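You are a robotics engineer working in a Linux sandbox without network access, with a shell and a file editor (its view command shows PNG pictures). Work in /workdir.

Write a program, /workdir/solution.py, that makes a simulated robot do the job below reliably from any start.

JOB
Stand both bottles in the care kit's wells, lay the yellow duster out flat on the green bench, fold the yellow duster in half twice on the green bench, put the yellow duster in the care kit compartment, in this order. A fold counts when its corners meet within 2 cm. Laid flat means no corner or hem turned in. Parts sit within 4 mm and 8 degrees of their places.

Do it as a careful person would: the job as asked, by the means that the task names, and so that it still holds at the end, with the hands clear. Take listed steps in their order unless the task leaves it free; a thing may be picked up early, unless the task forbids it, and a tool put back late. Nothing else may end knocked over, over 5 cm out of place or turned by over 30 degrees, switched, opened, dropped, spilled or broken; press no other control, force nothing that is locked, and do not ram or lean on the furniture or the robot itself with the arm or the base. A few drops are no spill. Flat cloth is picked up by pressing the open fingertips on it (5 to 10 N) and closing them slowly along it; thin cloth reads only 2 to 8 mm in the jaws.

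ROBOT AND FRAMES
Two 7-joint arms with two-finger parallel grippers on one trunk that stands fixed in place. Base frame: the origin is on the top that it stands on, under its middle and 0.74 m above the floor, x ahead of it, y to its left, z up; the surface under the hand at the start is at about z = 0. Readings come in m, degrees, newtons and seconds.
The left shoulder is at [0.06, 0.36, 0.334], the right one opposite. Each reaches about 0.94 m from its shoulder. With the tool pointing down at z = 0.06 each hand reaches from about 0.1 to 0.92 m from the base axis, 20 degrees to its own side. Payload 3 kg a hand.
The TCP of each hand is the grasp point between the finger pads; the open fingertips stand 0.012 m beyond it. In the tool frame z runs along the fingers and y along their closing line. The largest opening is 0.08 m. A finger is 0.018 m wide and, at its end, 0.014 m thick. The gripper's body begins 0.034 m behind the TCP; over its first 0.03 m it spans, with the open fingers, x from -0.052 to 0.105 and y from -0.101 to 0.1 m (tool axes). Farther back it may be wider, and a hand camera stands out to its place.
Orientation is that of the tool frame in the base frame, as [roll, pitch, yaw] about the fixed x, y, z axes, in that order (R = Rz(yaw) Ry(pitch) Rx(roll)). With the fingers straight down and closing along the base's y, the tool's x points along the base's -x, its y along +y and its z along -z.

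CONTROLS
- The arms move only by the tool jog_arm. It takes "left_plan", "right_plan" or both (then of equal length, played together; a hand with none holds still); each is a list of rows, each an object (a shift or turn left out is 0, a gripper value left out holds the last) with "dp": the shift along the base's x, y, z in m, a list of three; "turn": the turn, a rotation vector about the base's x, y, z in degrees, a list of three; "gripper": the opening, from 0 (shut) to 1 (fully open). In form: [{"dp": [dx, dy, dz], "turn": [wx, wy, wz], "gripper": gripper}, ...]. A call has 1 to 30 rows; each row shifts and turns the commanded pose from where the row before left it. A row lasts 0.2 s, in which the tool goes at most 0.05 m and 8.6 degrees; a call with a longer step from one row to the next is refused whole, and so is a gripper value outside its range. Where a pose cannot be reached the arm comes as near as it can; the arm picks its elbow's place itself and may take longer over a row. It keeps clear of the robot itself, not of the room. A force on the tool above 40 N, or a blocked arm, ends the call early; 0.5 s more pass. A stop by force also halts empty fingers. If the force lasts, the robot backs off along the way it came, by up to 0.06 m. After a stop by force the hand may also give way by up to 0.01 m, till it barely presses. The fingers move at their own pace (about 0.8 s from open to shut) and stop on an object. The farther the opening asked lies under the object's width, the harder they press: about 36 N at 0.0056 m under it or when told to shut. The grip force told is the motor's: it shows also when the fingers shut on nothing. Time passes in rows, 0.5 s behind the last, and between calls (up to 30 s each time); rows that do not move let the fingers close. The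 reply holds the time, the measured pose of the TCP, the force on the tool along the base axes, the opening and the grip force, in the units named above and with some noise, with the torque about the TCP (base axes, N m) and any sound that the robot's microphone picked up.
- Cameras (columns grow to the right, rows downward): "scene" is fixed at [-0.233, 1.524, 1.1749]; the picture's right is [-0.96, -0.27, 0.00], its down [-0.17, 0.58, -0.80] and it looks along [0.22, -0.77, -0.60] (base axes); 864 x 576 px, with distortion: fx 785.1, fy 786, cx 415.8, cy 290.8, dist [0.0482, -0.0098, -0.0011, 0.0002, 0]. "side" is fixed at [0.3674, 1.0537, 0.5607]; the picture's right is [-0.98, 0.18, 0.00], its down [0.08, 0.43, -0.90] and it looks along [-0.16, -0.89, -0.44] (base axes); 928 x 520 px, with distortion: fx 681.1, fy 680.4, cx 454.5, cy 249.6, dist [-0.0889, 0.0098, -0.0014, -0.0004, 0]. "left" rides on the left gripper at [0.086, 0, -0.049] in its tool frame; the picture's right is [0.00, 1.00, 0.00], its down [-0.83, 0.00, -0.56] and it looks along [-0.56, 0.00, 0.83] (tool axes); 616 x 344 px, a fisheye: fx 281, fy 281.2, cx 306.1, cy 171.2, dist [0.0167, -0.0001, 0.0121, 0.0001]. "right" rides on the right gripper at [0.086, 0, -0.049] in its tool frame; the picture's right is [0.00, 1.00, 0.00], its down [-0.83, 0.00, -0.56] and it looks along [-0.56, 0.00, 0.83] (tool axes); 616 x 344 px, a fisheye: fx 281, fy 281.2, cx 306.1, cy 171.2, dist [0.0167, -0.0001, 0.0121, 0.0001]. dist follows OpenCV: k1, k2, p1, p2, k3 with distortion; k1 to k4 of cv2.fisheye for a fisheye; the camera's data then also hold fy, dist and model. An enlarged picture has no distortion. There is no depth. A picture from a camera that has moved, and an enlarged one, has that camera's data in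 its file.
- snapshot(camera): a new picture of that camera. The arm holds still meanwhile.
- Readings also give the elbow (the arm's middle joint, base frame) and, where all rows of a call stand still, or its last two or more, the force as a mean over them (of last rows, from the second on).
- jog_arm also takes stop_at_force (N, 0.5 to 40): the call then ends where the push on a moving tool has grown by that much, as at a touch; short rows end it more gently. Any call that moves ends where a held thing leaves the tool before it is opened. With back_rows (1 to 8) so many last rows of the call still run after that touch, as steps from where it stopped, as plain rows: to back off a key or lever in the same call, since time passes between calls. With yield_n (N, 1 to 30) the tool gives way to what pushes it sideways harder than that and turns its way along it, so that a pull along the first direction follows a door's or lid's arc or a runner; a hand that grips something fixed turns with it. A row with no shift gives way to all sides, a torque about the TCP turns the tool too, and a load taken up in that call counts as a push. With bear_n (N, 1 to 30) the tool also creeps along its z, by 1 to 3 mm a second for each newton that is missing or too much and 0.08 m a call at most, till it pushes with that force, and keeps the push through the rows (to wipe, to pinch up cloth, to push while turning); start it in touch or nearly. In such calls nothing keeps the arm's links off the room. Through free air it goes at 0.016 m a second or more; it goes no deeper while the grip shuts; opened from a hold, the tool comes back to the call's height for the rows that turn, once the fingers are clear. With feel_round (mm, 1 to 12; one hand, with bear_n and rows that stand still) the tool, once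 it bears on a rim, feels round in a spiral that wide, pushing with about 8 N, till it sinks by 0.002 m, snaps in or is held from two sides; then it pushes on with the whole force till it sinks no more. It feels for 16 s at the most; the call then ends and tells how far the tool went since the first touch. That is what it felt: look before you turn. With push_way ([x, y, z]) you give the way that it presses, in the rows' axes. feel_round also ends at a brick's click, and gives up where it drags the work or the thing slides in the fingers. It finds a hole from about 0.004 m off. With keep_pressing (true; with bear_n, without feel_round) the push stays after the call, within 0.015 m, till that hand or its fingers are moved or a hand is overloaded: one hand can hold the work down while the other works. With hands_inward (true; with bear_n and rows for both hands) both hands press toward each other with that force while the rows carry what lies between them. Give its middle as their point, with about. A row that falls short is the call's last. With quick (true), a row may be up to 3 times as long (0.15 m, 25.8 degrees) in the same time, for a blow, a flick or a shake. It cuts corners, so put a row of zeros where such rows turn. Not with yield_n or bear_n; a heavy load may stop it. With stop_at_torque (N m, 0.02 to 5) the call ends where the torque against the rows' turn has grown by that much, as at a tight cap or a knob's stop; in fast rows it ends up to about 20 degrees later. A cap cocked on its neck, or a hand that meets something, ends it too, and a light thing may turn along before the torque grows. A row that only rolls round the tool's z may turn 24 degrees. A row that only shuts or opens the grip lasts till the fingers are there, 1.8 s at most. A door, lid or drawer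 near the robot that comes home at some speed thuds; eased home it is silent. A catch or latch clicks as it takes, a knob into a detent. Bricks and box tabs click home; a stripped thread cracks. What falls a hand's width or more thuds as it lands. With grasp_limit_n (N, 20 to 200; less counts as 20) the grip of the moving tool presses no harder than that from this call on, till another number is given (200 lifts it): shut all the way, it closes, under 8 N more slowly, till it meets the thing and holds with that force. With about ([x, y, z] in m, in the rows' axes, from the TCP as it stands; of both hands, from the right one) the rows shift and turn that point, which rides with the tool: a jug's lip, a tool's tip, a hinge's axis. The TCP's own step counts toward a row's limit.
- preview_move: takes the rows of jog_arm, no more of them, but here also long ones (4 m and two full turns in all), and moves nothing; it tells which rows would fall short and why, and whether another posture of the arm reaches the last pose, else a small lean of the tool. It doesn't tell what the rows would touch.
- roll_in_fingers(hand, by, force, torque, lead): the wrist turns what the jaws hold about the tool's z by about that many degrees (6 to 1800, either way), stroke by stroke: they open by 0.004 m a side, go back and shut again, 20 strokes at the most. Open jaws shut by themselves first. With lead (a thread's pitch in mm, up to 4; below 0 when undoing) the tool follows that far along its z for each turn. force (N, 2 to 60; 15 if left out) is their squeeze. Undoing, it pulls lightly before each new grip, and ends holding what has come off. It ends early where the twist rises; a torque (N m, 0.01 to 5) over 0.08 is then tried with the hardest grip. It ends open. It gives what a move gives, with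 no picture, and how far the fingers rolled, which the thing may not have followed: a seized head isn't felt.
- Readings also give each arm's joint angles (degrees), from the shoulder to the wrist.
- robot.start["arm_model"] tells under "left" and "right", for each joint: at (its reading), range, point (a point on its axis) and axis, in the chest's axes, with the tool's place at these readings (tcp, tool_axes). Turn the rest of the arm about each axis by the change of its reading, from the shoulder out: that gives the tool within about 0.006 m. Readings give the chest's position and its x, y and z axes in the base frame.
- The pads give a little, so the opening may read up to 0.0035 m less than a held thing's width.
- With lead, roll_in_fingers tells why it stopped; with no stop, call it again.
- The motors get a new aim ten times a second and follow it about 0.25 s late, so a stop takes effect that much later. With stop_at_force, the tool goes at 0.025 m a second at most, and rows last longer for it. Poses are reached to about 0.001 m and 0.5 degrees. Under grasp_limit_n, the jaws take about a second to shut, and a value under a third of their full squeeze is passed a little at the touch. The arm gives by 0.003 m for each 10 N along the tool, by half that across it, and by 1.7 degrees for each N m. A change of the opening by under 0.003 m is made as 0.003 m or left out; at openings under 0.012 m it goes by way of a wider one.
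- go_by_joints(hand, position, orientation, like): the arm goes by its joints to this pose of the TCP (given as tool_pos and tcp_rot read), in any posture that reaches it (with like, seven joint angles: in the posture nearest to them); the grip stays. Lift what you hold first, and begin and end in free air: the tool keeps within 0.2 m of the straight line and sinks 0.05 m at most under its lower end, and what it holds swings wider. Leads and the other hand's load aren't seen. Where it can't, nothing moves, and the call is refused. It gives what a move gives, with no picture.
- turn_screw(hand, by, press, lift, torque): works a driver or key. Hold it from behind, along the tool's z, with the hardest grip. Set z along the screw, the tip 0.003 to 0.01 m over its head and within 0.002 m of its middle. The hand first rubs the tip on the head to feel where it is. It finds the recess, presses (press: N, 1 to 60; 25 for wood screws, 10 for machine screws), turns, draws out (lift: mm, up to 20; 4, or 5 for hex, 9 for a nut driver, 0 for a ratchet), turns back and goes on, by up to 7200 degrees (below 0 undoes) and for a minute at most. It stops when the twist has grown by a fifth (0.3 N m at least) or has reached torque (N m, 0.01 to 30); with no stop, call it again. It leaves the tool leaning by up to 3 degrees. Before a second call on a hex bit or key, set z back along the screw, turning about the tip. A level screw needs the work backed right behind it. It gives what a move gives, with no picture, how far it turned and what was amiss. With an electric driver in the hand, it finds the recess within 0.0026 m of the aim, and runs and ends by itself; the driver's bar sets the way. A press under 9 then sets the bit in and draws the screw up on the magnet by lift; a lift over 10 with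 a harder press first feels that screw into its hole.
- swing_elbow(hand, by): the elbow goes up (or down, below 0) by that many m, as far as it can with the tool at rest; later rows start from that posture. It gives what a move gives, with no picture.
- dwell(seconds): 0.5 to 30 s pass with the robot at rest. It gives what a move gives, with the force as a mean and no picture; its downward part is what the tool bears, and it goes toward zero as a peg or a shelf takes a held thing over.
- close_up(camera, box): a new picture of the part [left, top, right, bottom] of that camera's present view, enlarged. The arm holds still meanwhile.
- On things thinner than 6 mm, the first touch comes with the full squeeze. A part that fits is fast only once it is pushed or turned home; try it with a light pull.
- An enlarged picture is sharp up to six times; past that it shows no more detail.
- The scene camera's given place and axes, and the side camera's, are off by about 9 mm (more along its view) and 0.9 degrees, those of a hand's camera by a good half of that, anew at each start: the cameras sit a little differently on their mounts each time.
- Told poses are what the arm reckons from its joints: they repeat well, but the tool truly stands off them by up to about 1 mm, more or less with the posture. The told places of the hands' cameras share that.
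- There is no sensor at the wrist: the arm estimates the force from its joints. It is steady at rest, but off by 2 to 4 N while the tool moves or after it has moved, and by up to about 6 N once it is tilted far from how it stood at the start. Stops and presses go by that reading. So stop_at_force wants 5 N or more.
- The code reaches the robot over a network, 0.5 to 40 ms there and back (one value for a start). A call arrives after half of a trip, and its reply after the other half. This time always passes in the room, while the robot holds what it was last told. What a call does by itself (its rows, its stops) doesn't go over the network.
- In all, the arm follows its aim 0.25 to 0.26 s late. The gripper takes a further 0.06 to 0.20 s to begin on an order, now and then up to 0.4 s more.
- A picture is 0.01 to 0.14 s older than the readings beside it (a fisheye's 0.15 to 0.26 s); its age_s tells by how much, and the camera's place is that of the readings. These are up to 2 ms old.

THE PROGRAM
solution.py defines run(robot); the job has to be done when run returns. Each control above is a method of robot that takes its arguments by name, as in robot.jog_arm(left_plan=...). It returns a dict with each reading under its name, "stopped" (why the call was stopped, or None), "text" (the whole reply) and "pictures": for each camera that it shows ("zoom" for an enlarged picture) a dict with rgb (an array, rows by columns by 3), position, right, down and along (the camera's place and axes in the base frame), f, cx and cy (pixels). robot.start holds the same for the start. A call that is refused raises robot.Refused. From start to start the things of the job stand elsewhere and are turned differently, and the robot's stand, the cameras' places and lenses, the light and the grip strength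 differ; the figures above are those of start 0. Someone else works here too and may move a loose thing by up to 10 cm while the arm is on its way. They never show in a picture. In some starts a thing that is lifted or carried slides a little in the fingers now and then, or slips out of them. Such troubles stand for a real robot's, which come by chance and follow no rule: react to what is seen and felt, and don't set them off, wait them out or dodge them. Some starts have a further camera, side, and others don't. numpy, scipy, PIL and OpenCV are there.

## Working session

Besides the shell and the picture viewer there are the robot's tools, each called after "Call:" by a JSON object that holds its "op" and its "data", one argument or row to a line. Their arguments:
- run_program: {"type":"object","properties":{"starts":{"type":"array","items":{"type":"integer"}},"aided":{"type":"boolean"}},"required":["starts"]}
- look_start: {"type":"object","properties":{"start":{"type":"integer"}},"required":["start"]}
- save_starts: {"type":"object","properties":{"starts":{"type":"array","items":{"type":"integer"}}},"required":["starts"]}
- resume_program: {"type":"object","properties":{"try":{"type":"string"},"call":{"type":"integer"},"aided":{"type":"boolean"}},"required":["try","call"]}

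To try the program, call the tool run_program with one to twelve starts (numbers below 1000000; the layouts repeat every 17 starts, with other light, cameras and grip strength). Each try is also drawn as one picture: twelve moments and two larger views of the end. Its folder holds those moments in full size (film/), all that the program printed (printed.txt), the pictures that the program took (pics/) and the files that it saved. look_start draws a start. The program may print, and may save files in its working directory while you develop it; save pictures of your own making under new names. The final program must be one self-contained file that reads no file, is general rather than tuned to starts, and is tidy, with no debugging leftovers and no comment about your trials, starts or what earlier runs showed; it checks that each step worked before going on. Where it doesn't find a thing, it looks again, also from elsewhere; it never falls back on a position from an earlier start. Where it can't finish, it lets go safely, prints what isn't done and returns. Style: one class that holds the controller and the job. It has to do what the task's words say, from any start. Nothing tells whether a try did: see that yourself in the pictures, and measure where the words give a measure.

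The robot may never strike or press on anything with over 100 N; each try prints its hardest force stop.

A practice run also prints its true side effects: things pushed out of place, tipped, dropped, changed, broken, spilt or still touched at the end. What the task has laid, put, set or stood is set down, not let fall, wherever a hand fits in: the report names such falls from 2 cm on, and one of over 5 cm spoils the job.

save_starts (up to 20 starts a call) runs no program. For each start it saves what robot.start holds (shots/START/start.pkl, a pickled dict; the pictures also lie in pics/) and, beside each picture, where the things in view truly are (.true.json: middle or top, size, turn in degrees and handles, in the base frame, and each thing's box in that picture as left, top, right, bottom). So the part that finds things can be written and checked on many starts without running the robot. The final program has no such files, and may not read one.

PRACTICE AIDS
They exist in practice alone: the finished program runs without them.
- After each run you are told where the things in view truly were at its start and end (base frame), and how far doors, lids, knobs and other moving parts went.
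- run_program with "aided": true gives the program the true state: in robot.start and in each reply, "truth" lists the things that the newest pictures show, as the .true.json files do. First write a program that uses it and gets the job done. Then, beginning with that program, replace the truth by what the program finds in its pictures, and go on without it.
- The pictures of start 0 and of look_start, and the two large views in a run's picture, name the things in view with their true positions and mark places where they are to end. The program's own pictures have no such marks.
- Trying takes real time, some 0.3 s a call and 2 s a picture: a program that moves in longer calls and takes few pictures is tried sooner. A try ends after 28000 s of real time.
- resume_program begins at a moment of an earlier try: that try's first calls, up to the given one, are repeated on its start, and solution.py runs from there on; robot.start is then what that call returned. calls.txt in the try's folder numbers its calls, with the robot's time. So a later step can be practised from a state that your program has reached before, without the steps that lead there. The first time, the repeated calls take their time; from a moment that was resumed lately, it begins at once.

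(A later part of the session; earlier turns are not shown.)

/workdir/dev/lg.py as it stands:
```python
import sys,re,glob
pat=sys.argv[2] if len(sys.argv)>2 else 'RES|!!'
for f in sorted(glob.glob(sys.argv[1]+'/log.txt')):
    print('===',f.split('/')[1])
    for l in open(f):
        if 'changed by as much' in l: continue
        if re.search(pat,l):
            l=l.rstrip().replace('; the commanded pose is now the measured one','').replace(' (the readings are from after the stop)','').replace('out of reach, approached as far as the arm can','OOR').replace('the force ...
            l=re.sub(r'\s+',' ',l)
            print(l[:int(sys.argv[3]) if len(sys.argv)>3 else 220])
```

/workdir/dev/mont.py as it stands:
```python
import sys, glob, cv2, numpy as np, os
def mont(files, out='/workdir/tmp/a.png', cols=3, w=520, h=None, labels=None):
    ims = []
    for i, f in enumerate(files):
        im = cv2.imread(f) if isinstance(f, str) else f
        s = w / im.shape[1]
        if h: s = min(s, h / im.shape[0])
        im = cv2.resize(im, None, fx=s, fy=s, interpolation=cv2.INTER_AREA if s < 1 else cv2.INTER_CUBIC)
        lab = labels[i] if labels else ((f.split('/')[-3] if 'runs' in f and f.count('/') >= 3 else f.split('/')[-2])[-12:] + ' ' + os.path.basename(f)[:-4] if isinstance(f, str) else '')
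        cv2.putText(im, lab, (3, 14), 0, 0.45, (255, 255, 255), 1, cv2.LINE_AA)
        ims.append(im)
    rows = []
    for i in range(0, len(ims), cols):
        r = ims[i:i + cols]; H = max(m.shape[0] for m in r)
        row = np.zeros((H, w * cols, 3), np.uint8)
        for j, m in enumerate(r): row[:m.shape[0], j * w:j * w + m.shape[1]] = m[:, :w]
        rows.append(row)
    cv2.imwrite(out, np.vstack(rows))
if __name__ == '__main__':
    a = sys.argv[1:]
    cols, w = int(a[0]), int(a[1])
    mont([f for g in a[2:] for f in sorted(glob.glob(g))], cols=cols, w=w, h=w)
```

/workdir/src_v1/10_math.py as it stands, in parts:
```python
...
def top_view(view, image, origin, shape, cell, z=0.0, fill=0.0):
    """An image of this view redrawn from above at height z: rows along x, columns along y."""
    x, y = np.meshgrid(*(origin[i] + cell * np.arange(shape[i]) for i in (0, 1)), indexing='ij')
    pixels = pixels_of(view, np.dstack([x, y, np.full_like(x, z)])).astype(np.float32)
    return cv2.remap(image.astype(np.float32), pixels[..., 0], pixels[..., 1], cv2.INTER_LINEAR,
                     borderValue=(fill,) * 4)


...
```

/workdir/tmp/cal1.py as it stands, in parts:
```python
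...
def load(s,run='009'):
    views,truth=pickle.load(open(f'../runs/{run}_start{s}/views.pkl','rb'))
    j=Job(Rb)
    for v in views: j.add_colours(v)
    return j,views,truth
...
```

Call:
{"op": "run_program", "data": {
  "starts": [0,1,2,3,4,5,6,7,9,11,13,14],
  "aided": true
}}

```text
start 0: the program ran to its end; ended at 460 s after 253 calls; force stops 9, the hardest at 40 N; side effects: none; picture: runs/013_start0/film.png
truly, at the start (base frame, m): wooden care kit middle [0.361, -0.444, 0.015], turned 8.0 degrees; white polish bottle middle [0.601, -0.467, 0.057], turned -153.0 degrees; yellow oil bottle middle [0.651, -0.308, 0.049], turned -116.0 degrees; yellow duster middle [0.328, 0.271, 0.024], its own corners [[0.287, 0.256, 0.001], [0.364, 0.195, 0.001], [0.307, 0.247, 0.004], [0.271, 0.355, 0.001]], 15% lying open; green bench top [0.338, -0.09, 0.0], turned 90.0 degrees; care kit compartment top [0.33, -0.448, 0.005], turned 8.0 degrees; small enamel tin middle [0.675, 0.3, 0.036], turned -120.0 degrees; hand brush middle [0.67, -0.11, 0.039], turned -86.0 degrees; wood stain tin middle [0.66, 0.41, 0.059], turned -80.0 degrees
truly, at the end (base frame, m): wooden care kit middle [0.361, -0.444, 0.015], turned 8.0 degrees; white polish bottle middle [0.454, -0.384, 0.062], turned -153.0 degrees; yellow oil bottle middle [0.467, -0.478, 0.054], turned -116.0 degrees; yellow duster middle [0.376, 0.061, 0.002], its own corners [[0.543, 0.168, 0.001], [0.237, 0.233, 0.001], [0.209, -0.084, 0.004], [0.503, -0.074, 0.001]], 90% lying open; green bench top [0.338, -0.09, 0.0], turned 90.0 degrees; care kit compartment top [0.33, -0.448, 0.005], turned 8.0 degrees; hand brush middle [0.67, -0.11, 0.039], turned -86.0 degrees

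start 1: the program ran to its end; ended at 413 s after 217 calls; force stops 3, the hardest at 40 N; side effects: none; picture: runs/013_start1/film.png
truly, at the start (base frame, m): wooden care kit middle [0.456, -0.476, 0.015], turned 3.0 degrees; white polish bottle middle [0.46, -0.298, 0.057], turned -137.0 degrees; yellow oil bottle middle [0.542, -0.187, 0.049], turned -143.0 degrees; yellow duster middle [0.311, 0.356, 0.019], its own corners [[0.286, 0.375, 0.001], [0.286, 0.273, 0.001], [0.266, 0.365, 0.001], [0.304, 0.461, 0.001]], 18% lying open; green bench top [0.288, -0.04, 0.0], turned 90.0 degrees; care kit compartment top [0.424, -0.477, 0.005], turned 3.0 degrees; hand brush middle [0.62, -0.06, 0.039], turned -86.0 degrees; small enamel tin middle [0.625, 0.35, 0.036], turned -120.0 degrees; wood stain tin middle [0.61, 0.46, 0.059], turned -80.0 degrees
truly, at the end (base frame, m): wooden care kit middle [0.455, -0.476, 0.015], turned 3.0 degrees; white polish bottle middle [0.552, -0.424, 0.062], turned -136.0 degrees; yellow oil bottle middle [0.557, -0.518, 0.054], turned -135.0 degrees; yellow duster middle [0.345, 0.068, 0.003], its own corners [[0.192, -0.089, 0.008], [0.483, -0.042, 0.001], [0.489, 0.177, 0.007], [0.209, 0.216, 0.001]], 80% lying open; green bench top [0.288, -0.04, 0.0], turned 90.0 degrees; care kit compartment top [0.423, -0.477, 0.005], turned 3.0 degrees; hand brush middle [0.62, -0.06, 0.039], turned -86.0 degrees

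start 2: the program ran to its end; ended at 420 s after 233 calls; force stops 0; side effects: none; picture: runs/013_start2/film.png
truly, at the start (base frame, m): wooden care kit middle [0.326, -0.388, 0.015], turned 113.0 degrees; white polish bottle middle [0.528, -0.301, 0.057], turned -106.0 degrees; yellow oil bottle middle [0.499, -0.166, 0.049], turned -116.0 degrees; yellow duster middle [0.368, 0.409, 0.023], its own corners [[0.315, 0.41, 0.003], [0.338, 0.305, 0.001], [0.35, 0.443, 0.028], [0.392, 0.513, 0.02]], 18% lying open; green bench top [0.337, 0.01, 0.0], turned 90.0 degrees; care kit compartment top [0.338, -0.418, 0.005], turned 113.0 degrees; small enamel tin middle [0.675, 0.4, 0.036], turned -120.0 degrees; wood stain tin middle [0.66, 0.51, 0.059], turned -80.0 degrees; hand brush middle [0.67, -0.01, 0.039], turned -86.0 degrees
truly, at the end (base frame, m): wooden care kit middle [0.326, -0.388, 0.015], turned 113.0 degrees; white polish bottle middle [0.244, -0.314, 0.062], turned -106.0 degrees; yellow oil bottle middle [0.332, -0.277, 0.054], turned -116.0 degrees; yellow duster middle [0.388, 0.043, 0.002], its own corners [[0.236, 0.198, 0.002], [0.25, -0.099, 0.001], [0.538, -0.073, 0.001], [0.532, 0.181, 0.001]], 89% lying open; green bench top [0.337, 0.01, 0.0], turned 90.0 degrees; care kit compartment top [0.338, -0.418, 0.005], turned 113.0 degrees; hand brush middle [0.67, -0.01, 0.039], turned -86.0 degrees

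start 3: the program ran to its end; ended at 417 s after 228 calls; force stops 1, the hardest at 40 N; side effects: none; picture: runs/013_start3/film.png
truly, at the start (base frame, m): wooden care kit middle [0.281, -0.355, 0.015], turned -6.0 degrees; white polish bottle middle [0.605, -0.42, 0.057], turned -164.0 degrees; yellow oil bottle middle [0.355, -0.187, 0.049], turned -78.0 degrees; yellow duster middle [0.335, 0.238, 0.024], its own corners [[0.282, 0.247, 0.001], [0.31, 0.166, 0.001], [0.289, 0.232, 0.035], [0.322, 0.34, 0.001]], 16% lying open; green bench top [0.338, -0.09, 0.0], turned 90.0 degrees; care kit compartment top [0.249, -0.351, 0.005], turned -6.0 degrees; hand brush middle [0.67, -0.11, 0.039], turned -86.0 degrees; small enamel tin middle [0.675, 0.3, 0.036], turned -120.0 degrees; wood stain tin middle [0.66, 0.41, 0.059], turned -80.0 degrees
truly, at the end (base frame, m): wooden care kit middle [0.281, -0.354, 0.015], turned -6.0 degrees; white polish bottle middle [0.385, -0.317, 0.062], turned -55.0 degrees; yellow oil bottle middle [0.376, -0.414, 0.054], turned -77.0 degrees; yellow duster middle [0.396, 0.07, 0.002], its own corners [[0.252, -0.096, 0.002], [0.25, 0.203, 0.001], [0.541, 0.176, 0.002], [0.551, -0.061, 0.001]], 89% lying open; green bench top [0.338, -0.09, 0.0], turned 90.0 degrees; care kit compartment top [0.249, -0.351, 0.005], turned -6.0 degrees; hand brush middle [0.67, -0.11, 0.039], turned -86.0 degrees

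start 4: the program ran to its end; ended at 467 s after 249 calls; force stops 10, the hardest at 40 N; side effects: none; picture: runs/013_start4/film.png
truly, at the start (base frame, m): wooden care kit middle [0.275, -0.436, 0.015], turned 83.0 degrees; white polish bottle middle [0.466, -0.336, 0.057], turned 36.0 degrees; yellow oil bottle middle [0.59, -0.296, 0.049], turned 164.0 degrees; yellow duster middle [0.403, 0.187, 0.025], its own corners [[0.355, 0.204, 0.003], [0.372, 0.127, 0.001], [0.359, 0.203, 0.041], [0.405, 0.287, 0.004]], 17% lying open; green bench top [0.338, -0.09, 0.0], turned 90.0 degrees; care kit compartment top [0.272, -0.468, 0.005], turned 83.0 degrees; small enamel tin middle [0.675, 0.3, 0.036], turned -120.0 degrees; hand brush middle [0.67, -0.11, 0.039], turned -86.0 degrees; wood stain tin middle [0.66, 0.41, 0.059], turned -80.0 degrees
truly, at the end (base frame, m): wooden care kit middle [0.275, -0.436, 0.015], turned 83.0 degrees; white polish bottle middle [0.24, -0.331, 0.062], turned 106.0 degrees; yellow oil bottle middle [0.335, -0.343, 0.054], turned -156.0 degrees; yellow duster middle [0.379, 0.077, 0.002], its own corners [[0.508, 0.192, 0.001], [0.24, 0.22, 0.001], [0.223, -0.08, 0.001], [0.535, -0.047, 0.001]], 89% lying open; green bench top [0.338, -0.09, 0.0], turned 90.0 degrees; care kit compartment top [0.272, -0.468, 0.005], turned 83.0 degrees; hand brush middle [0.67, -0.11, 0.039], turned -86.0 degrees

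start 5: the program ran to its end; ended at 432 s after 228 calls; force stops 0; side effects: none; picture: runs/013_start5/film.png
truly, at the start (base frame, m): wooden care kit middle [0.27, -0.375, 0.015], turned -98.0 degrees; white polish bottle middle [0.496, -0.243, 0.057], turned -149.0 degrees; yellow oil bottle middle [0.595, -0.47, 0.049], turned 140.0 degrees; yellow duster middle [0.327, 0.195, 0.022], its own corners [[0.286, 0.183, 0.001], [0.349, 0.121, 0.001], [0.288, 0.165, 0.001], [0.268, 0.29, 0.007]], 15% lying open; green bench top [0.338, -0.09, 0.0], turned 90.0 degrees; care kit compartment top [0.274, -0.344, 0.005], turned -98.0 degrees; small enamel tin middle [0.675, 0.3, 0.036], turned -120.0 degrees; hand brush middle [0.67, -0.11, 0.039], turned -86.0 degrees; wood stain tin middle [0.66, 0.41, 0.059], turned -80.0 degrees
truly, at the end (base frame, m): wooden care kit middle [0.27, -0.376, 0.015], turned -98.0 degrees; white polish bottle middle [0.305, -0.481, 0.062], turned -146.0 degrees; yellow oil bottle middle [0.21, -0.469, 0.054], turned 47.0 degrees; yellow duster middle [0.396, 0.057, 0.002], its own corners [[0.244, -0.099, 0.001], [0.267, 0.185, 0.001], [0.557, 0.209, 0.001], [0.528, -0.1, 0.007]], 93% lying open; green bench top [0.338, -0.09, 0.0], turned 90.0 degrees; care kit compartment top [0.275, -0.344, 0.005], turned -98.0 degrees; hand brush middle [0.67, -0.11, 0.039], turned -86.0 degrees

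start 6: the program ran to its end; ended at 448 s after 235 calls; force stops 4, the hardest at 40 N; side effects: none; picture: runs/013_start6/film.png
truly, at the start (base frame, m): wooden care kit middle [0.294, -0.37, 0.015], turned 178.0 degrees; white polish bottle middle [0.477, -0.383, 0.057], turned -143.0 degrees; yellow oil bottle middle [0.582, -0.387, 0.049], turned -68.0 degrees; yellow duster middle [0.418, 0.183, 0.023], its own corners [[0.384, 0.175, 0.001], [0.431, 0.101, 0.001], [0.401, 0.158, 0.001], [0.364, 0.277, 0.001]], 17% lying open; green bench top [0.337, -0.09, 0.0], turned 90.0 degrees; care kit compartment top [0.325, -0.371, 0.005], turned 178.0 degrees; hand brush middle [0.67, -0.11, 0.039], turned -86.0 degrees; small enamel tin middle [0.675, 0.3, 0.036], turned -120.0 degrees; wood stain tin middle [0.66, 0.41, 0.059], turned -80.0 degrees
truly, at the end (base frame, m): wooden care kit middle [0.294, -0.37, 0.015], turned 178.0 degrees; white polish bottle middle [0.192, -0.414, 0.062], turned 173.0 degrees; yellow oil bottle middle [0.197, -0.318, 0.054], turned -108.0 degrees; yellow duster middle [0.302, 0.095, 0.007], its own corners [[0.228, 0.089, 0.001], [0.294, -0.093, 0.001], [0.207, 0.206, 0.002], [0.409, 0.198, 0.001]], 47% lying open; green bench top [0.337, -0.09, 0.0], turned 90.0 degrees; care kit compartment top [0.326, -0.371, 0.005], turned 178.0 degrees; hand brush middle [0.67, -0.11, 0.039], turned -86.0 degrees

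start 7: the program ran to its end; ended at 430 s after 236 calls; force stops 1, the hardest at 40 N; side effects: none; picture: runs/013_start7/film.png
truly, at the start (base frame, m): wooden care kit middle [0.307, -0.325, 0.015], turned -65.0 degrees; white polish bottle middle [0.577, -0.214, 0.057], turned -163.0 degrees; yellow oil bottle middle [0.573, -0.353, 0.049], turned 171.0 degrees; yellow duster middle [0.334, 0.277, 0.019], its own corners [[0.307, 0.281, 0.001], [0.352, 0.203, 0.001], [0.302, 0.258, 0.003], [0.289, 0.374, 0.008]], 16% lying open; green bench top [0.338, 0.01, 0.0], turned 90.0 degrees; care kit compartment top [0.294, -0.296, 0.005], turned -65.0 degrees; hand brush middle [0.67, -0.01, 0.039], turned -86.0 degrees; small enamel tin middle [0.675, 0.4, 0.036], turned -120.0 degrees; wood stain tin middle [0.66, 0.51, 0.059], turned -80.0 degrees
truly, at the end (base frame, m): wooden care kit middle [0.308, -0.325, 0.015], turned -65.0 degrees; white polish bottle middle [0.394, -0.397, 0.062], turned -164.0 degrees; yellow oil bottle middle [0.306, -0.436, 0.054], turned -149.0 degrees; yellow duster middle [0.429, 0.034, 0.004], its own corners [[0.258, -0.017, 0.001], [0.325, 0.179, 0.001], [0.527, 0.151, 0.001], [0.543, -0.049, 0.001]], 64% lying open; green bench top [0.338, 0.01, 0.0], turned 90.0 degrees; care kit compartment top [0.294, -0.296, 0.005], turned -65.0 degrees; hand brush middle [0.67, -0.01, 0.039], turned -86.0 degrees

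start 9: the program ran to its end; ended at 457 s after 287 calls; force stops 2, the hardest at 40 N; side effects: none; picture: runs/013_start9/film.png
truly, at the start (base frame, m): wooden care kit middle [0.295, -0.39, 0.015], turned -106.0 degrees; white polish bottle middle [0.41, -0.125, 0.057], turned 71.0 degrees; yellow oil bottle middle [0.55, -0.256, 0.049], turned 116.0 degrees; yellow duster middle [0.292, 0.353, 0.021], its own corners [[0.257, 0.333, 0.001], [0.293, 0.251, 0.001], [0.253, 0.311, 0.001], [0.323, 0.461, 0.001]], 18% lying open; green bench top [0.338, 0.01, 0.0], turned 90.0 degrees; care kit compartment top [0.304, -0.359, 0.005], turned -106.0 degrees; small enamel tin middle [0.675, 0.4, 0.036], turned -120.0 degrees; wood stain tin middle [0.66, 0.51, 0.059], turned -80.0 degrees; hand brush middle [0.67, -0.01, 0.039], turned -86.0 degrees
truly, at the end (base frame, m): wooden care kit middle [0.296, -0.39, 0.015], turned -106.0 degrees; white polish bottle middle [0.315, -0.498, 0.062], turned 71.0 degrees; yellow oil bottle middle [0.223, -0.473, 0.054], turned 56.0 degrees; yellow duster middle [0.411, 0.059, 0.003], its own corners [[0.571, 0.2, 0.003], [0.261, 0.186, 0.001], [0.252, -0.029, 0.001], [0.509, -0.078, 0.008]], 80% lying open; green bench top [0.338, 0.01, 0.0], turned 90.0 degrees; care kit compartment top [0.304, -0.359, 0.005], turned -106.0 degrees; hand brush middle [0.67, -0.01, 0.039], turned -86.0 degrees

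start 11: the program ran to its end; ended at 465 s after 255 calls; force stops 4, the hardest at 40 N; side effects: none; picture: runs/013_start11/film.png
truly, at the start (base frame, m): wooden care kit middle [0.335, -0.44, 0.015], turned 150.0 degrees; white polish bottle middle [0.419, -0.225, 0.057], turned -113.0 degrees; yellow oil bottle middle [0.553, -0.401, 0.049], turned 34.0 degrees; yellow duster middle [0.374, 0.257, 0.019], its own corners [[0.324, 0.234, 0.001], [0.4, 0.189, 0.001], [0.341, 0.219, 0.003], [0.35, 0.347, 0.001]], 17% lying open; green bench top [0.288, -0.04, 0.0], turned 90.0 degrees; care kit compartment top [0.363, -0.456, 0.005], turned 150.0 degrees; hand brush middle [0.62, -0.06, 0.039], turned -86.0 degrees; small enamel tin middle [0.625, 0.35, 0.036], turned -120.0 degrees; wood stain tin middle [0.61, 0.46, 0.059], turned -80.0 degrees
truly, at the end (base frame, m): wooden care kit middle [0.335, -0.44, 0.015], turned 150.0 degrees; white polish bottle middle [0.226, -0.43, 0.062], turned -153.0 degrees; yellow oil bottle middle [0.273, -0.347, 0.054], turned 0.0 degrees; yellow duster middle [0.403, 0.063, 0.003], its own corners [[0.463, 0.287, 0.002], [0.273, 0.064, 0.006], [0.471, -0.146, 0.005], [0.267, 0.072, 0.014]], 46% lying open; green bench top [0.288, -0.04, 0.0], turned 90.0 degrees; care kit compartment top [0.363, -0.456, 0.005], turned 150.0 degrees; hand brush middle [0.62, -0.06, 0.039], turned -86.0 degrees

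start 13: the program ran to its end; ended at 474 s after 256 calls; force stops 7, the hardest at 40 N; side effects: none; picture: runs/013_start13/film.png
truly, at the start (base frame, m): wooden care kit middle [0.302, -0.543, 0.015], turned -167.0 degrees; white polish bottle middle [0.425, -0.246, 0.057], turned 151.0 degrees; yellow oil bottle middle [0.258, -0.317, 0.049], turned -66.0 degrees; yellow duster middle [0.426, 0.201, 0.023], its own corners [[0.376, 0.192, 0.001], [0.466, 0.11, 0.001], [0.397, 0.157, 0.022], [0.382, 0.324, 0.001]], 18% lying open; green bench top [0.338, -0.09, 0.0], turned 90.0 degrees; care kit compartment top [0.333, -0.536, 0.005], turned -167.0 degrees; hand brush middle [0.67, -0.11, 0.039], turned -86.0 degrees; small enamel tin middle [0.675, 0.3, 0.036], turned -120.0 degrees; wood stain tin middle [0.66, 0.41, 0.059], turned -80.0 degrees
truly, at the end (base frame, m): wooden care kit middle [0.304, -0.544, 0.015], turned -167.0 degrees; white polish bottle middle [0.217, -0.612, 0.062], turned 151.0 degrees; yellow oil bottle middle [0.196, -0.52, 0.054], turned -76.0 degrees; yellow duster middle [0.39, 0.057, 0.002], its own corners [[0.236, -0.097, 0.001], [0.528, -0.053, 0.001], [0.547, 0.206, 0.001], [0.247, 0.192, 0.003]], 88% lying open; green bench top [0.338, -0.09, 0.0], turned 90.0 degrees; care kit compartment top [0.335, -0.537, 0.005], turned -167.0 degrees; hand brush middle [0.67, -0.11, 0.039], turned -86.0 degrees

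start 14: the program ran to its end; ended at 545 s after 302 calls; force stops 10, the hardest at 40 N; side effects: none; picture: runs/013_start14/film.png
truly, at the start (base frame, m): wooden care kit middle [0.315, -0.371, 0.015], turned 115.0 degrees; white polish bottle middle [0.415, -0.06, 0.057], turned 42.0 degrees; yellow oil bottle middle [0.618, -0.33, 0.049], turned -114.0 degrees; yellow duster middle [0.42, 0.364, 0.02], its own corners [[0.37, 0.372, 0.001], [0.397, 0.276, 0.001], [0.383, 0.342, 0.005], [0.456, 0.484, 0.003]], 19% lying open; green bench top [0.338, 0.01, 0.0], turned 90.0 degrees; care kit compartment top [0.328, -0.4, 0.005], turned 115.0 degrees; hand brush middle [0.67, -0.01, 0.039], turned -86.0 degrees; small enamel tin middle [0.675, 0.4, 0.036], turned -120.0 degrees; wood stain tin middle [0.66, 0.51, 0.059], turned -80.0 degrees
truly, at the end (base frame, m): wooden care kit middle [0.314, -0.371, 0.015], turned 115.0 degrees; white polish bottle middle [0.229, -0.301, 0.062], turned 42.0 degrees; yellow oil bottle middle [0.316, -0.259, 0.054], turned -146.0 degrees; yellow duster middle [0.323, -0.339, 0.034], its own corners [[0.308, -0.487, 0.018], [0.253, -0.474, 0.006], [0.292, -0.299, 0.031], [0.419, -0.302, 0.001]], 35% lying open; green bench top [0.338, 0.01, 0.0], turned 90.0 degrees; care kit compartment top [0.328, -0.4, 0.005], turned 115.0 degrees; small enamel tin middle [0.675, 0.4, 0.036], turned -120.0 degrees; wood stain tin middle [0.66, 0.51, 0.059], turned -80.0 degrees
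```

```bash
cd /workdir; for s in 0 1 2 3 4 5 6 7 9 11 13 14; do echo -n "$s: "; grep -h "RES note" runs/013_start$s/log.txt | awk '{printf "%s(%s) ", $4,$7}'; echo; done; python3 dev/lg.py 'runs/013_start*' 'RESULT|trouble|refused|via rest|MOVED.*(brush|tin|kit)' 200 | grep -v "^===" | head -20; python3 dev/lg.py 'runs/013_start[01]' 'unwind' 260 | head -8;  python3 dev/mont.py 6 270 runs/013_start{0,2,3}/n*.jpg
```

```text
0: hang(0.15) tips(0.32) hem(0.49) corners(0.62) corners(0.96) corners(0.96) frame(0.9) corners(0.92) corners(0.94) frame(0.88) frame(0.92) corners(0.89) 
1: hang(0.18) tips(0.29) hem(0.52) hang(0.23) tips(0.26) hem(0.53) hang(0.24) tips(0.23) hang(0.33) tips(0.28) hang(0.37) tips(0.28) hem(0.49) 
2: hang(0.18) tips(0.4) corners(0.54) frame(0.99) frame(0.95) corners(0.94) frame(0.93) frame(0.86) frame(0.93) corners(0.95) frame(0.86) 
3: hang(0.16) tips(0.26) hem(0.5) corners(0.88) frame(0.82) frame(0.82) frame(0.79) frame(0.73) frame(0.67) frame(0.75) 
4: hang(0.17) hem(0.33) frame(0.75) corners(0.86) corners(0.91) corners(0.92) corners(0.97) corners(0.95) frame(1.0) frame(0.96) frame(0.92) 
5: hang(0.15) tips(0.32) hem(0.48) hang(0.21) tips(0.22) hang(0.36) tips(0.27) hang(0.26) tips(0.25) hem(0.41) frame(0.72) frame(0.91) frame(0.91) 
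6: hang(0.17) tips(0.27) hem(0.43) corners(0.59) hang(0.2) tips(0.28) hem(0.37) corners(0.84) hang(0.38) tips(0.36) hang(0.37) tips(0.38) hem(0.48) 
7: hang(0.16) tips(0.34) hem(0.53) hang(0.22) tips(0.3) hem(0.48) hang(0.62) hem(0.45) hem(0.66) hem(0.63) frame(0.71) frame(0.7) 
9: hang(0.18) tips(0.42) hem(0.52) hem(0.45) frame(0.8) corners(0.84) frame(0.81) corners(0.82) corners(0.81) frame(0.78) frame(0.8) hem(0.78) 
11: hang(0.17) hem(0.37) hang(0.35) hem(0.33) hem(0.61) corners(0.91) corners(0.89) corners(0.82) frame(0.85) hang(0.19) tips(0.24) hang(0.39) tips(0.38) 
13: hang(0.18) tips(0.32) hem(0.28) corners(0.86) corners(0.92) corners(0.89) corners(0.93) frame(0.91) corners(1.0) corners(0.94) corners(0.91) corners(0.88) 
14: hang(0.19) tips(0.34) hem(0.53) hang(0.2) tips(0.25) hem(0.37) hem(0.6) corners(0.87) frame(0.9) corners(0.94) corners(0.96) corners(0.92) FLAT(0.96) fold(0.96) F1t(0.52) fold(0.52) F2t(0.25) away(0.25) PUT(0.35) 
RES trouble a move fell short: out of reach
RES trouble a move fell short: out of reach
RES trouble a move fell short: out of reach
RES RESULT F1t {'mode': 'towel', 'ahead': 0.0} d01 d23 | d12 d30 | d02 d13 [307. 307. 25. 17. 309. 306.] [0.161 0.324] 0.96
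RES RESULT F2t {'mode': 'towel', 'ahead': 0.0} d01 d23 | d12 d30 | d02 d13 [ 28. 131. 78. 146. 97. 153.] [0.156 0.196] 0.77
RES RESULT PUT {'mode': 'towel', 'ahead': 0.0} d01 d23 | d12 d30 | d02 d13 [ 58. 131. 181. 216. 189. 239.] [0.178 0.299] 0.68
=== 013_start0
=== 013_start1
```

View /workdir/tmp/a.png

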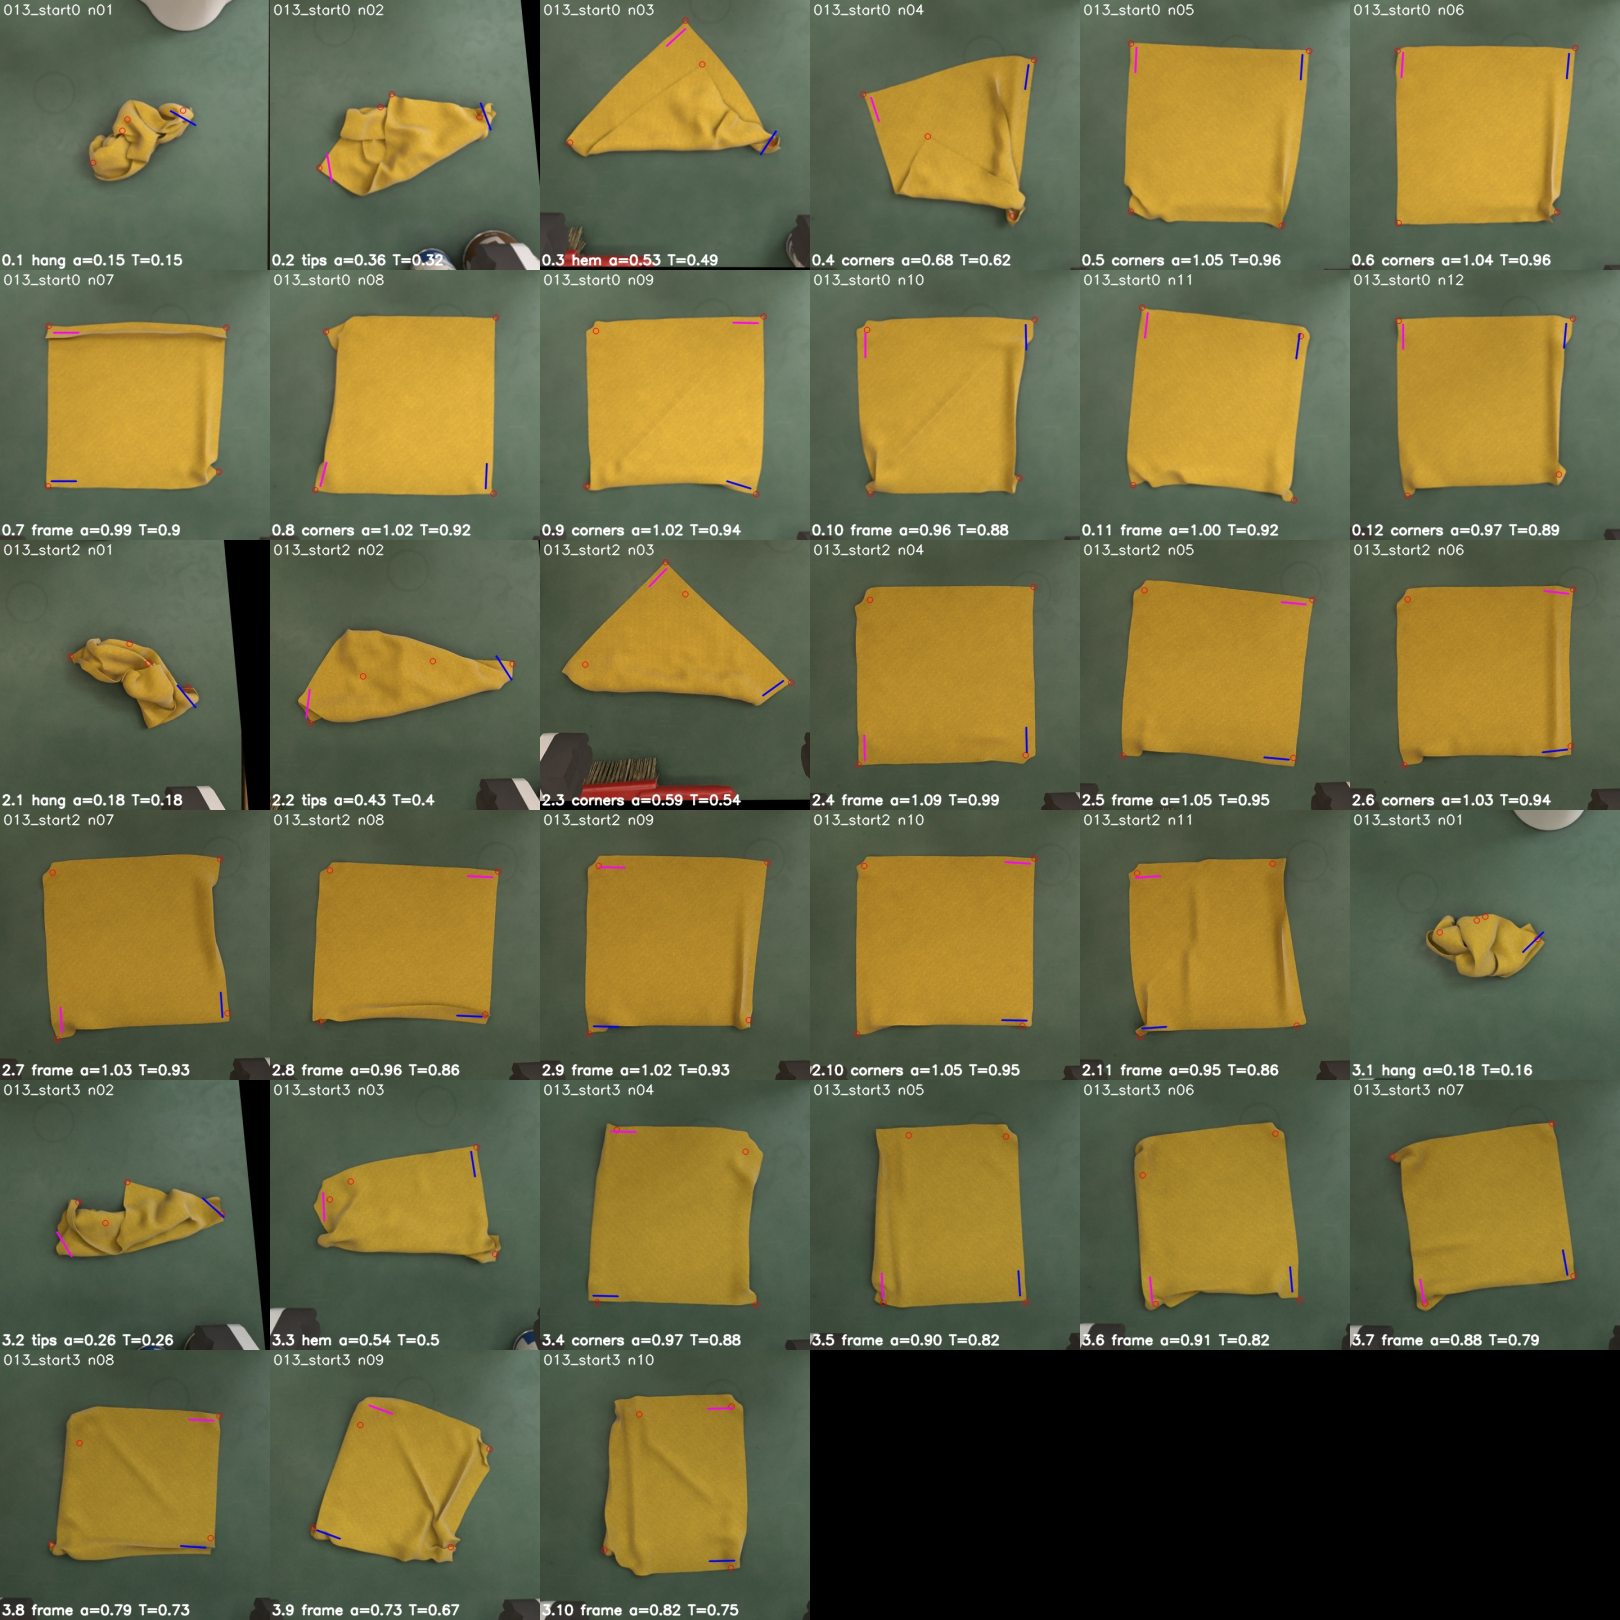

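```bash
cd /workdir; cat > tmp/zc.py <<'E'
import sys; from off import *
# zoom on the truth corners: rows = files, columns = corners
ims=[];lab=[]
for f in sys.argv[1:]:
    d=pickle.load(open(f'/workdir/runs/{f}.pkl','rb')); v=d['view']
    for k,c in enumerate(d['truth']['own_corners']):
        o=np.array(c[:2])-0.05
        im=top_view(v,v['rgb'],o,(200,200),0.0005,0.002); im=np.clip((im-60)*1.5+30,0,255).astype(np.uint8)[...,::-1].copy()
        cv2.circle(im,(100,100),3,(0,0,255),1); ims.append(im); lab.append(f"{f[9:]} c{k} z{c[2]}")
mont(ims,cols=8,w=200,labels=lab)
E
cd tmp; python3 zc.py 013_start2/n0{3,4,5,6,7,8} 013_start3/n0{4,5,6,7,8,9}; cd ..; python3 dev/lg.py 'runs/013_start[23]' 'RES (note|pinch|stretch)|touch' 150 | cut -c1-170 | head -90
```

```text
=== 013_start2
RES note 1 hang 0.9 0.178 0.18 call 34 rt 112
touch {'left': np.float64(0.0004)}
RES pinch 0 {'left': (0.0018, 43.2, ([ 0.409, 0.511, -50.672, 0. , 0.05 ]))}
RES note 2 tips 2.1 0.427 0.4 call 45 rt 200
touch {'right': np.float64(0.0019), 'left': np.float64(0.0005)}
RES pinch 0 {'right': (0.0037, 11.8, ([ 0.477, 0.05 , 83.26 , 0. , 0.05 ])), 'left': (0.0016, 43.3, ([ 0.414, 0.397, -57.491, 0. , 0.05 ]))}
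RES stretch 0.354 0.416 [0.5, -3.1, -0.6] [0.8, 3.1, -1.4]
RES note 3 corners 1.1 0.592 0.54 call 59 rt 304
touch {'right': np.float64(0.0024), 'left': np.float64(0.0021)}
RES pinch 0 {'right': (0.0028, 13.9, ([ 0.323, 0.003, 45.848, 0. , 0.044])), 'left': (0.0023, 43.4, ([ 0.519, 0.208, 36.411, 0. , 0.044]))}
RES stretch 0.284 0.297 [-1.0, -0.3, 1.3] [3.8, -0.5, -2.3]
touch {'left': np.float64(0.003), 'right': np.float64(0.0021)}
RES note 4 frame 2.0 1.092 0.99 call 77 rt 430
touch {'right': np.float64(0.0025), 'left': np.float64(0.0026)}
RES pinch 0 {'right': (0.0023, 42.5, ([ 0.518, -0.069, 90.721, 0. , 0.044])), 'left': (0.0035, 4.7, ([ 0.504, 0.22 , -89.279, 0. , 0.044]))}
RES stretch 0.289 0.287 [-0.9, -6.5, 0.2] [0.5, 6.4, -0.9]
touch {'left': np.float64(0.0036), 'right': np.float64(0.0022)}
RES note 5 frame 0.8 1.054 0.95 call 97 rt 558
touch {'left': np.float64(0.003), 'right': np.float64(0.0022)}
RES pinch 0 {'left': (0.0028, 43.3, ([ 0.555, 0.183, -5.678, 0. , 0.044])), 'right': (0.0023, 43.3, ([ 0.279, 0.213, -5.678, 0. , 0.044]))}
RES stretch 0.278 0.278 [-2.3, 0.3, 1.1] [2.4, 1.0, 0.7]
touch {'left': np.float64(0.0034), 'right': np.float64(0.0025)}
RES note 6 corners 0.7 1.029 0.94 call 116 rt 691
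touch {'left': np.float64(0.0032), 'right': np.float64(0.0026)}
RES pinch 0 {'left': (0.0037, 43.0, ([0.532, 0.187, 7.414, 0. , 0.044])), 'right': (0.0028, 15.4, ([ 0.25 , 0.19 , -7.046, 0. , 0.044]))}
RES stretch 0.282 0.282 [-2.0, 2.3, -0.8] [2.2, -0.1, -1.6]
touch {'left': np.float64(0.003), 'right': np.float64(0.0022)}
RES note 7 frame 7.8 1.03 0.93 call 134 rt 806
touch {'right': np.float64(0.0029), 'left': np.float64(0.0029)}
RES pinch 0 {'right': (0.0025, 13.7, ([ 0.53 , -0.059, 93.446, -10. , 0.044])), 'left': (0.0053, 6.3, ([ 0.503, 0.226, -86.554, 0. , 0.044]))}
RES stretch 0.286 0.286 [-0.7, -5.7, -0.7] [1.6, 4.8, -1.9]
touch {'left': np.float64(0.0034), 'right': np.float64(0.0039)}
RES note 8 frame 1.0 0.959 0.86 call 153 rt 908
touch {'left': np.float64(0.0035), 'right': np.float64(0.0027)}
RES pinch 0 {'left': (0.0053, 5.6, ([ 0.515, 0.178, -2.539, 0. , 0.044])), 'right': (0.0023, 43.2, ([ 0.267, 0.196, -2.539, -10. , 0.044]))}
RES stretch 0.249 0.276 [-2.1, 0.1, -0.8] [3.2, -0.3, -0.3]
touch {'left': np.float64(0.006), 'right': np.float64(0.0047)}
RES note 9 frame 0.7 1.021 0.93 call 172 rt 1017
touch {'right': np.float64(0.0026), 'left': np.float64(0.0025)}
RES pinch 0 {'right': (0.0, 33.1, ([ 0.256, -0.043, -1.234, 0. , 0.044])), 'left': (0.0018, 43.3, ([ 0.539, -0.054, -1.234, 0. , 0.044]))}
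touch {'right': np.float64(0.0027)}
RES pinch 1 {'right': (0.0025, 42.9, ([ 0.256, -0.037, -1.234, 0. , 0.056]))}
RES stretch 0.283 0.292 [-3.7, 0.5, 2.5] [4.8, 0.4, 0.0]
touch {'left': np.float64(0.0022), 'right': np.float64(0.0031)}
RES note 10 corners 0.6 1.052 0.95 call 196 rt 1114
touch {'right': np.float64(0.0023), 'left': np.float64(0.0026)}
RES pinch 0 {'right': (0.0023, 40.4, ([ 0.238, 0.168, -3.882, 0. , 0.044])), 'left': (0.0035, 43.0, ([ 0.518, 0.162, -1.98 , 0. , 0.044]))}
RES stretch 0.28 0.283 [-2.3, 0.4, 1.2] [3.6, 0.2, -0.9]
touch {'left': np.float64(0.0029), 'right': np.float64(0.0031)}
RES note 11 frame 0.7 0.948 0.86 call 215 rt 1211
touch {'right': np.float64(0.0028), 'left': np.float64(0.003)}
RES pinch 0 {'right': (0.0023, 43.3, ([ 0.27 , -0.057, 3.841, 0. , 0.044])), 'left': (0.003, 42.9, ([ 0.538, -0.046, 3.841, 0. , 0.044]))}
RES stretch 0.268 0.271 [-2.8, -0.1, 0.6] [2.5, -0.4, -1.9]
touch {'left': np.float64(0.0029), 'right': np.float64(0.0031)}
=== 013_start3
RES note 1 hang 3.1 0.178 0.16 call 34 rt 105
touch {'left': np.float64(0.005)}
RES pinch 0 {'left': (0.0077, 27.3, ([ 0.327, 0.332, 44.768, 20. , 0.05 ]))}
RES note 2 tips 2.2 0.262 0.26 call 45 rt 207
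touch {'right': np.float64(0.0022), 'left': np.float64(0.003)}
RES pinch 0 {'right': (0.0042, 6.5, ([ 0.458, 0.145, 122.34 , 0. , 0.05 ])), 'left': (0.0109, 27.5, ([ 0.393, 0.41 , -41.868, 0. , 0.05 ]))}
RES stretch 0.272 0.311 [-0.1, -3.7, -0.2] [0.5, 2.2, -1.7]
RES note 3 hem 2.7 0.545 0.5 call 60 rt 321
touch {'left': np.float64(0.0024), 'right': np.float64(0.0028)}
RES pinch 0 {'left': (0.0024, 27.0, ([ 0.341, 0.192, -80.972, 0. , 0.044])), 'right': (0.0, 18.0, ([ 0.417, -0.073, 92.164, 0. , 0.05 ]))}
touch {'right': np.float64(0.0022)}
RES pinch 1 {'right': (0.0038, 9.9, ([ 0.423, -0.073, 92.164, 0. , 0.062]))}
RES stretch 0.276 0.285 [-2.7, 0.5, -0.8] [1.5, -1.4, -1.6]
touch {'left': np.float64(0.0024), 'right': np.float64(0.0023)}
RES note 4 corners 0.8 0.973 0.88 call 85 rt 495
touch {'right': np.float64(0.0033), 'left': np.float64(0.003)}
RES pinch 0 {'right': (0.0024, 26.8, ([ 0.227, -0.011, -1.658, 0. , 0.044])), 'left': (0.0028, 12.4, ([ 0.519, -0.044, -1.319, 0. , 0.044]))}
RES stretch 0.294 0.29 [-0.3, 0.7, -0.9] [-0.9, 0.2, -2.1]
touch {'left': np.float64(0.0042), 'right': np.float64(0.0028)}
RES note 5 frame 1.8 0.901 0.82 call 104 rt 603
touch {'right': np.float64(0.0036), 'left': np.float64(0.0023)}
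RES pinch 0 {'right': (0.0063, 4.9, ([ 0.51 , -0.057, 93.098, 0. , 0.044])), 'left': (0.0024, 26.7, ([ 0.506, 0.187, -86.902, 0. , 0.044]))}
RES stretch 0.244 0.248 [-0.4, -2.8, -1.0] [0.9, 1.6, -3.0]
touch {'left': np.float64(0.003), 'right': np.float64(0.0046)}
RES note 6 frame 5.8 0.905 0.82 call 123 rt 728
touch {'right': np.float64(0.0036), 'left': np.float64(0.0025)}
RES pinch 0 {'right': (0.0056, 4.6, ([ 0.535, -0.071, 94.62 , 0. , 0.044])), 'left': (0.0024, 27.3, ([ 0.517, 0.178, -85.38 , 0. , 0.044]))}
RES stretch 0.249 0.253 [-0.6, -1.8, -2.1] [1.6, 1.0, -0.7]
touch {'left': np.float64(0.0038), 'right': np.float64(0.006)}
RES note 7 frame 4.5 0.883 0.79 call 143 rt 848
touch {'right': np.float64(0.0036), 'left': np.float64(0.0035)}
RES pinch 0 {'right': (0.0063, 6.8, ([ 0.534, -0.061, 99.516, 32. , 0.044])), 'left': (0.0028, 11.5, ([ 0.483, 0.193, -80.484, 0. , 0.044]))}
RES stretch 0.259 0.272 [-0.8, -3.8, -0.1] [0.5, 2.7, -1.7]
touch {'left': np.float64(0.0037), 'right': np.float64(0.0055)}
```

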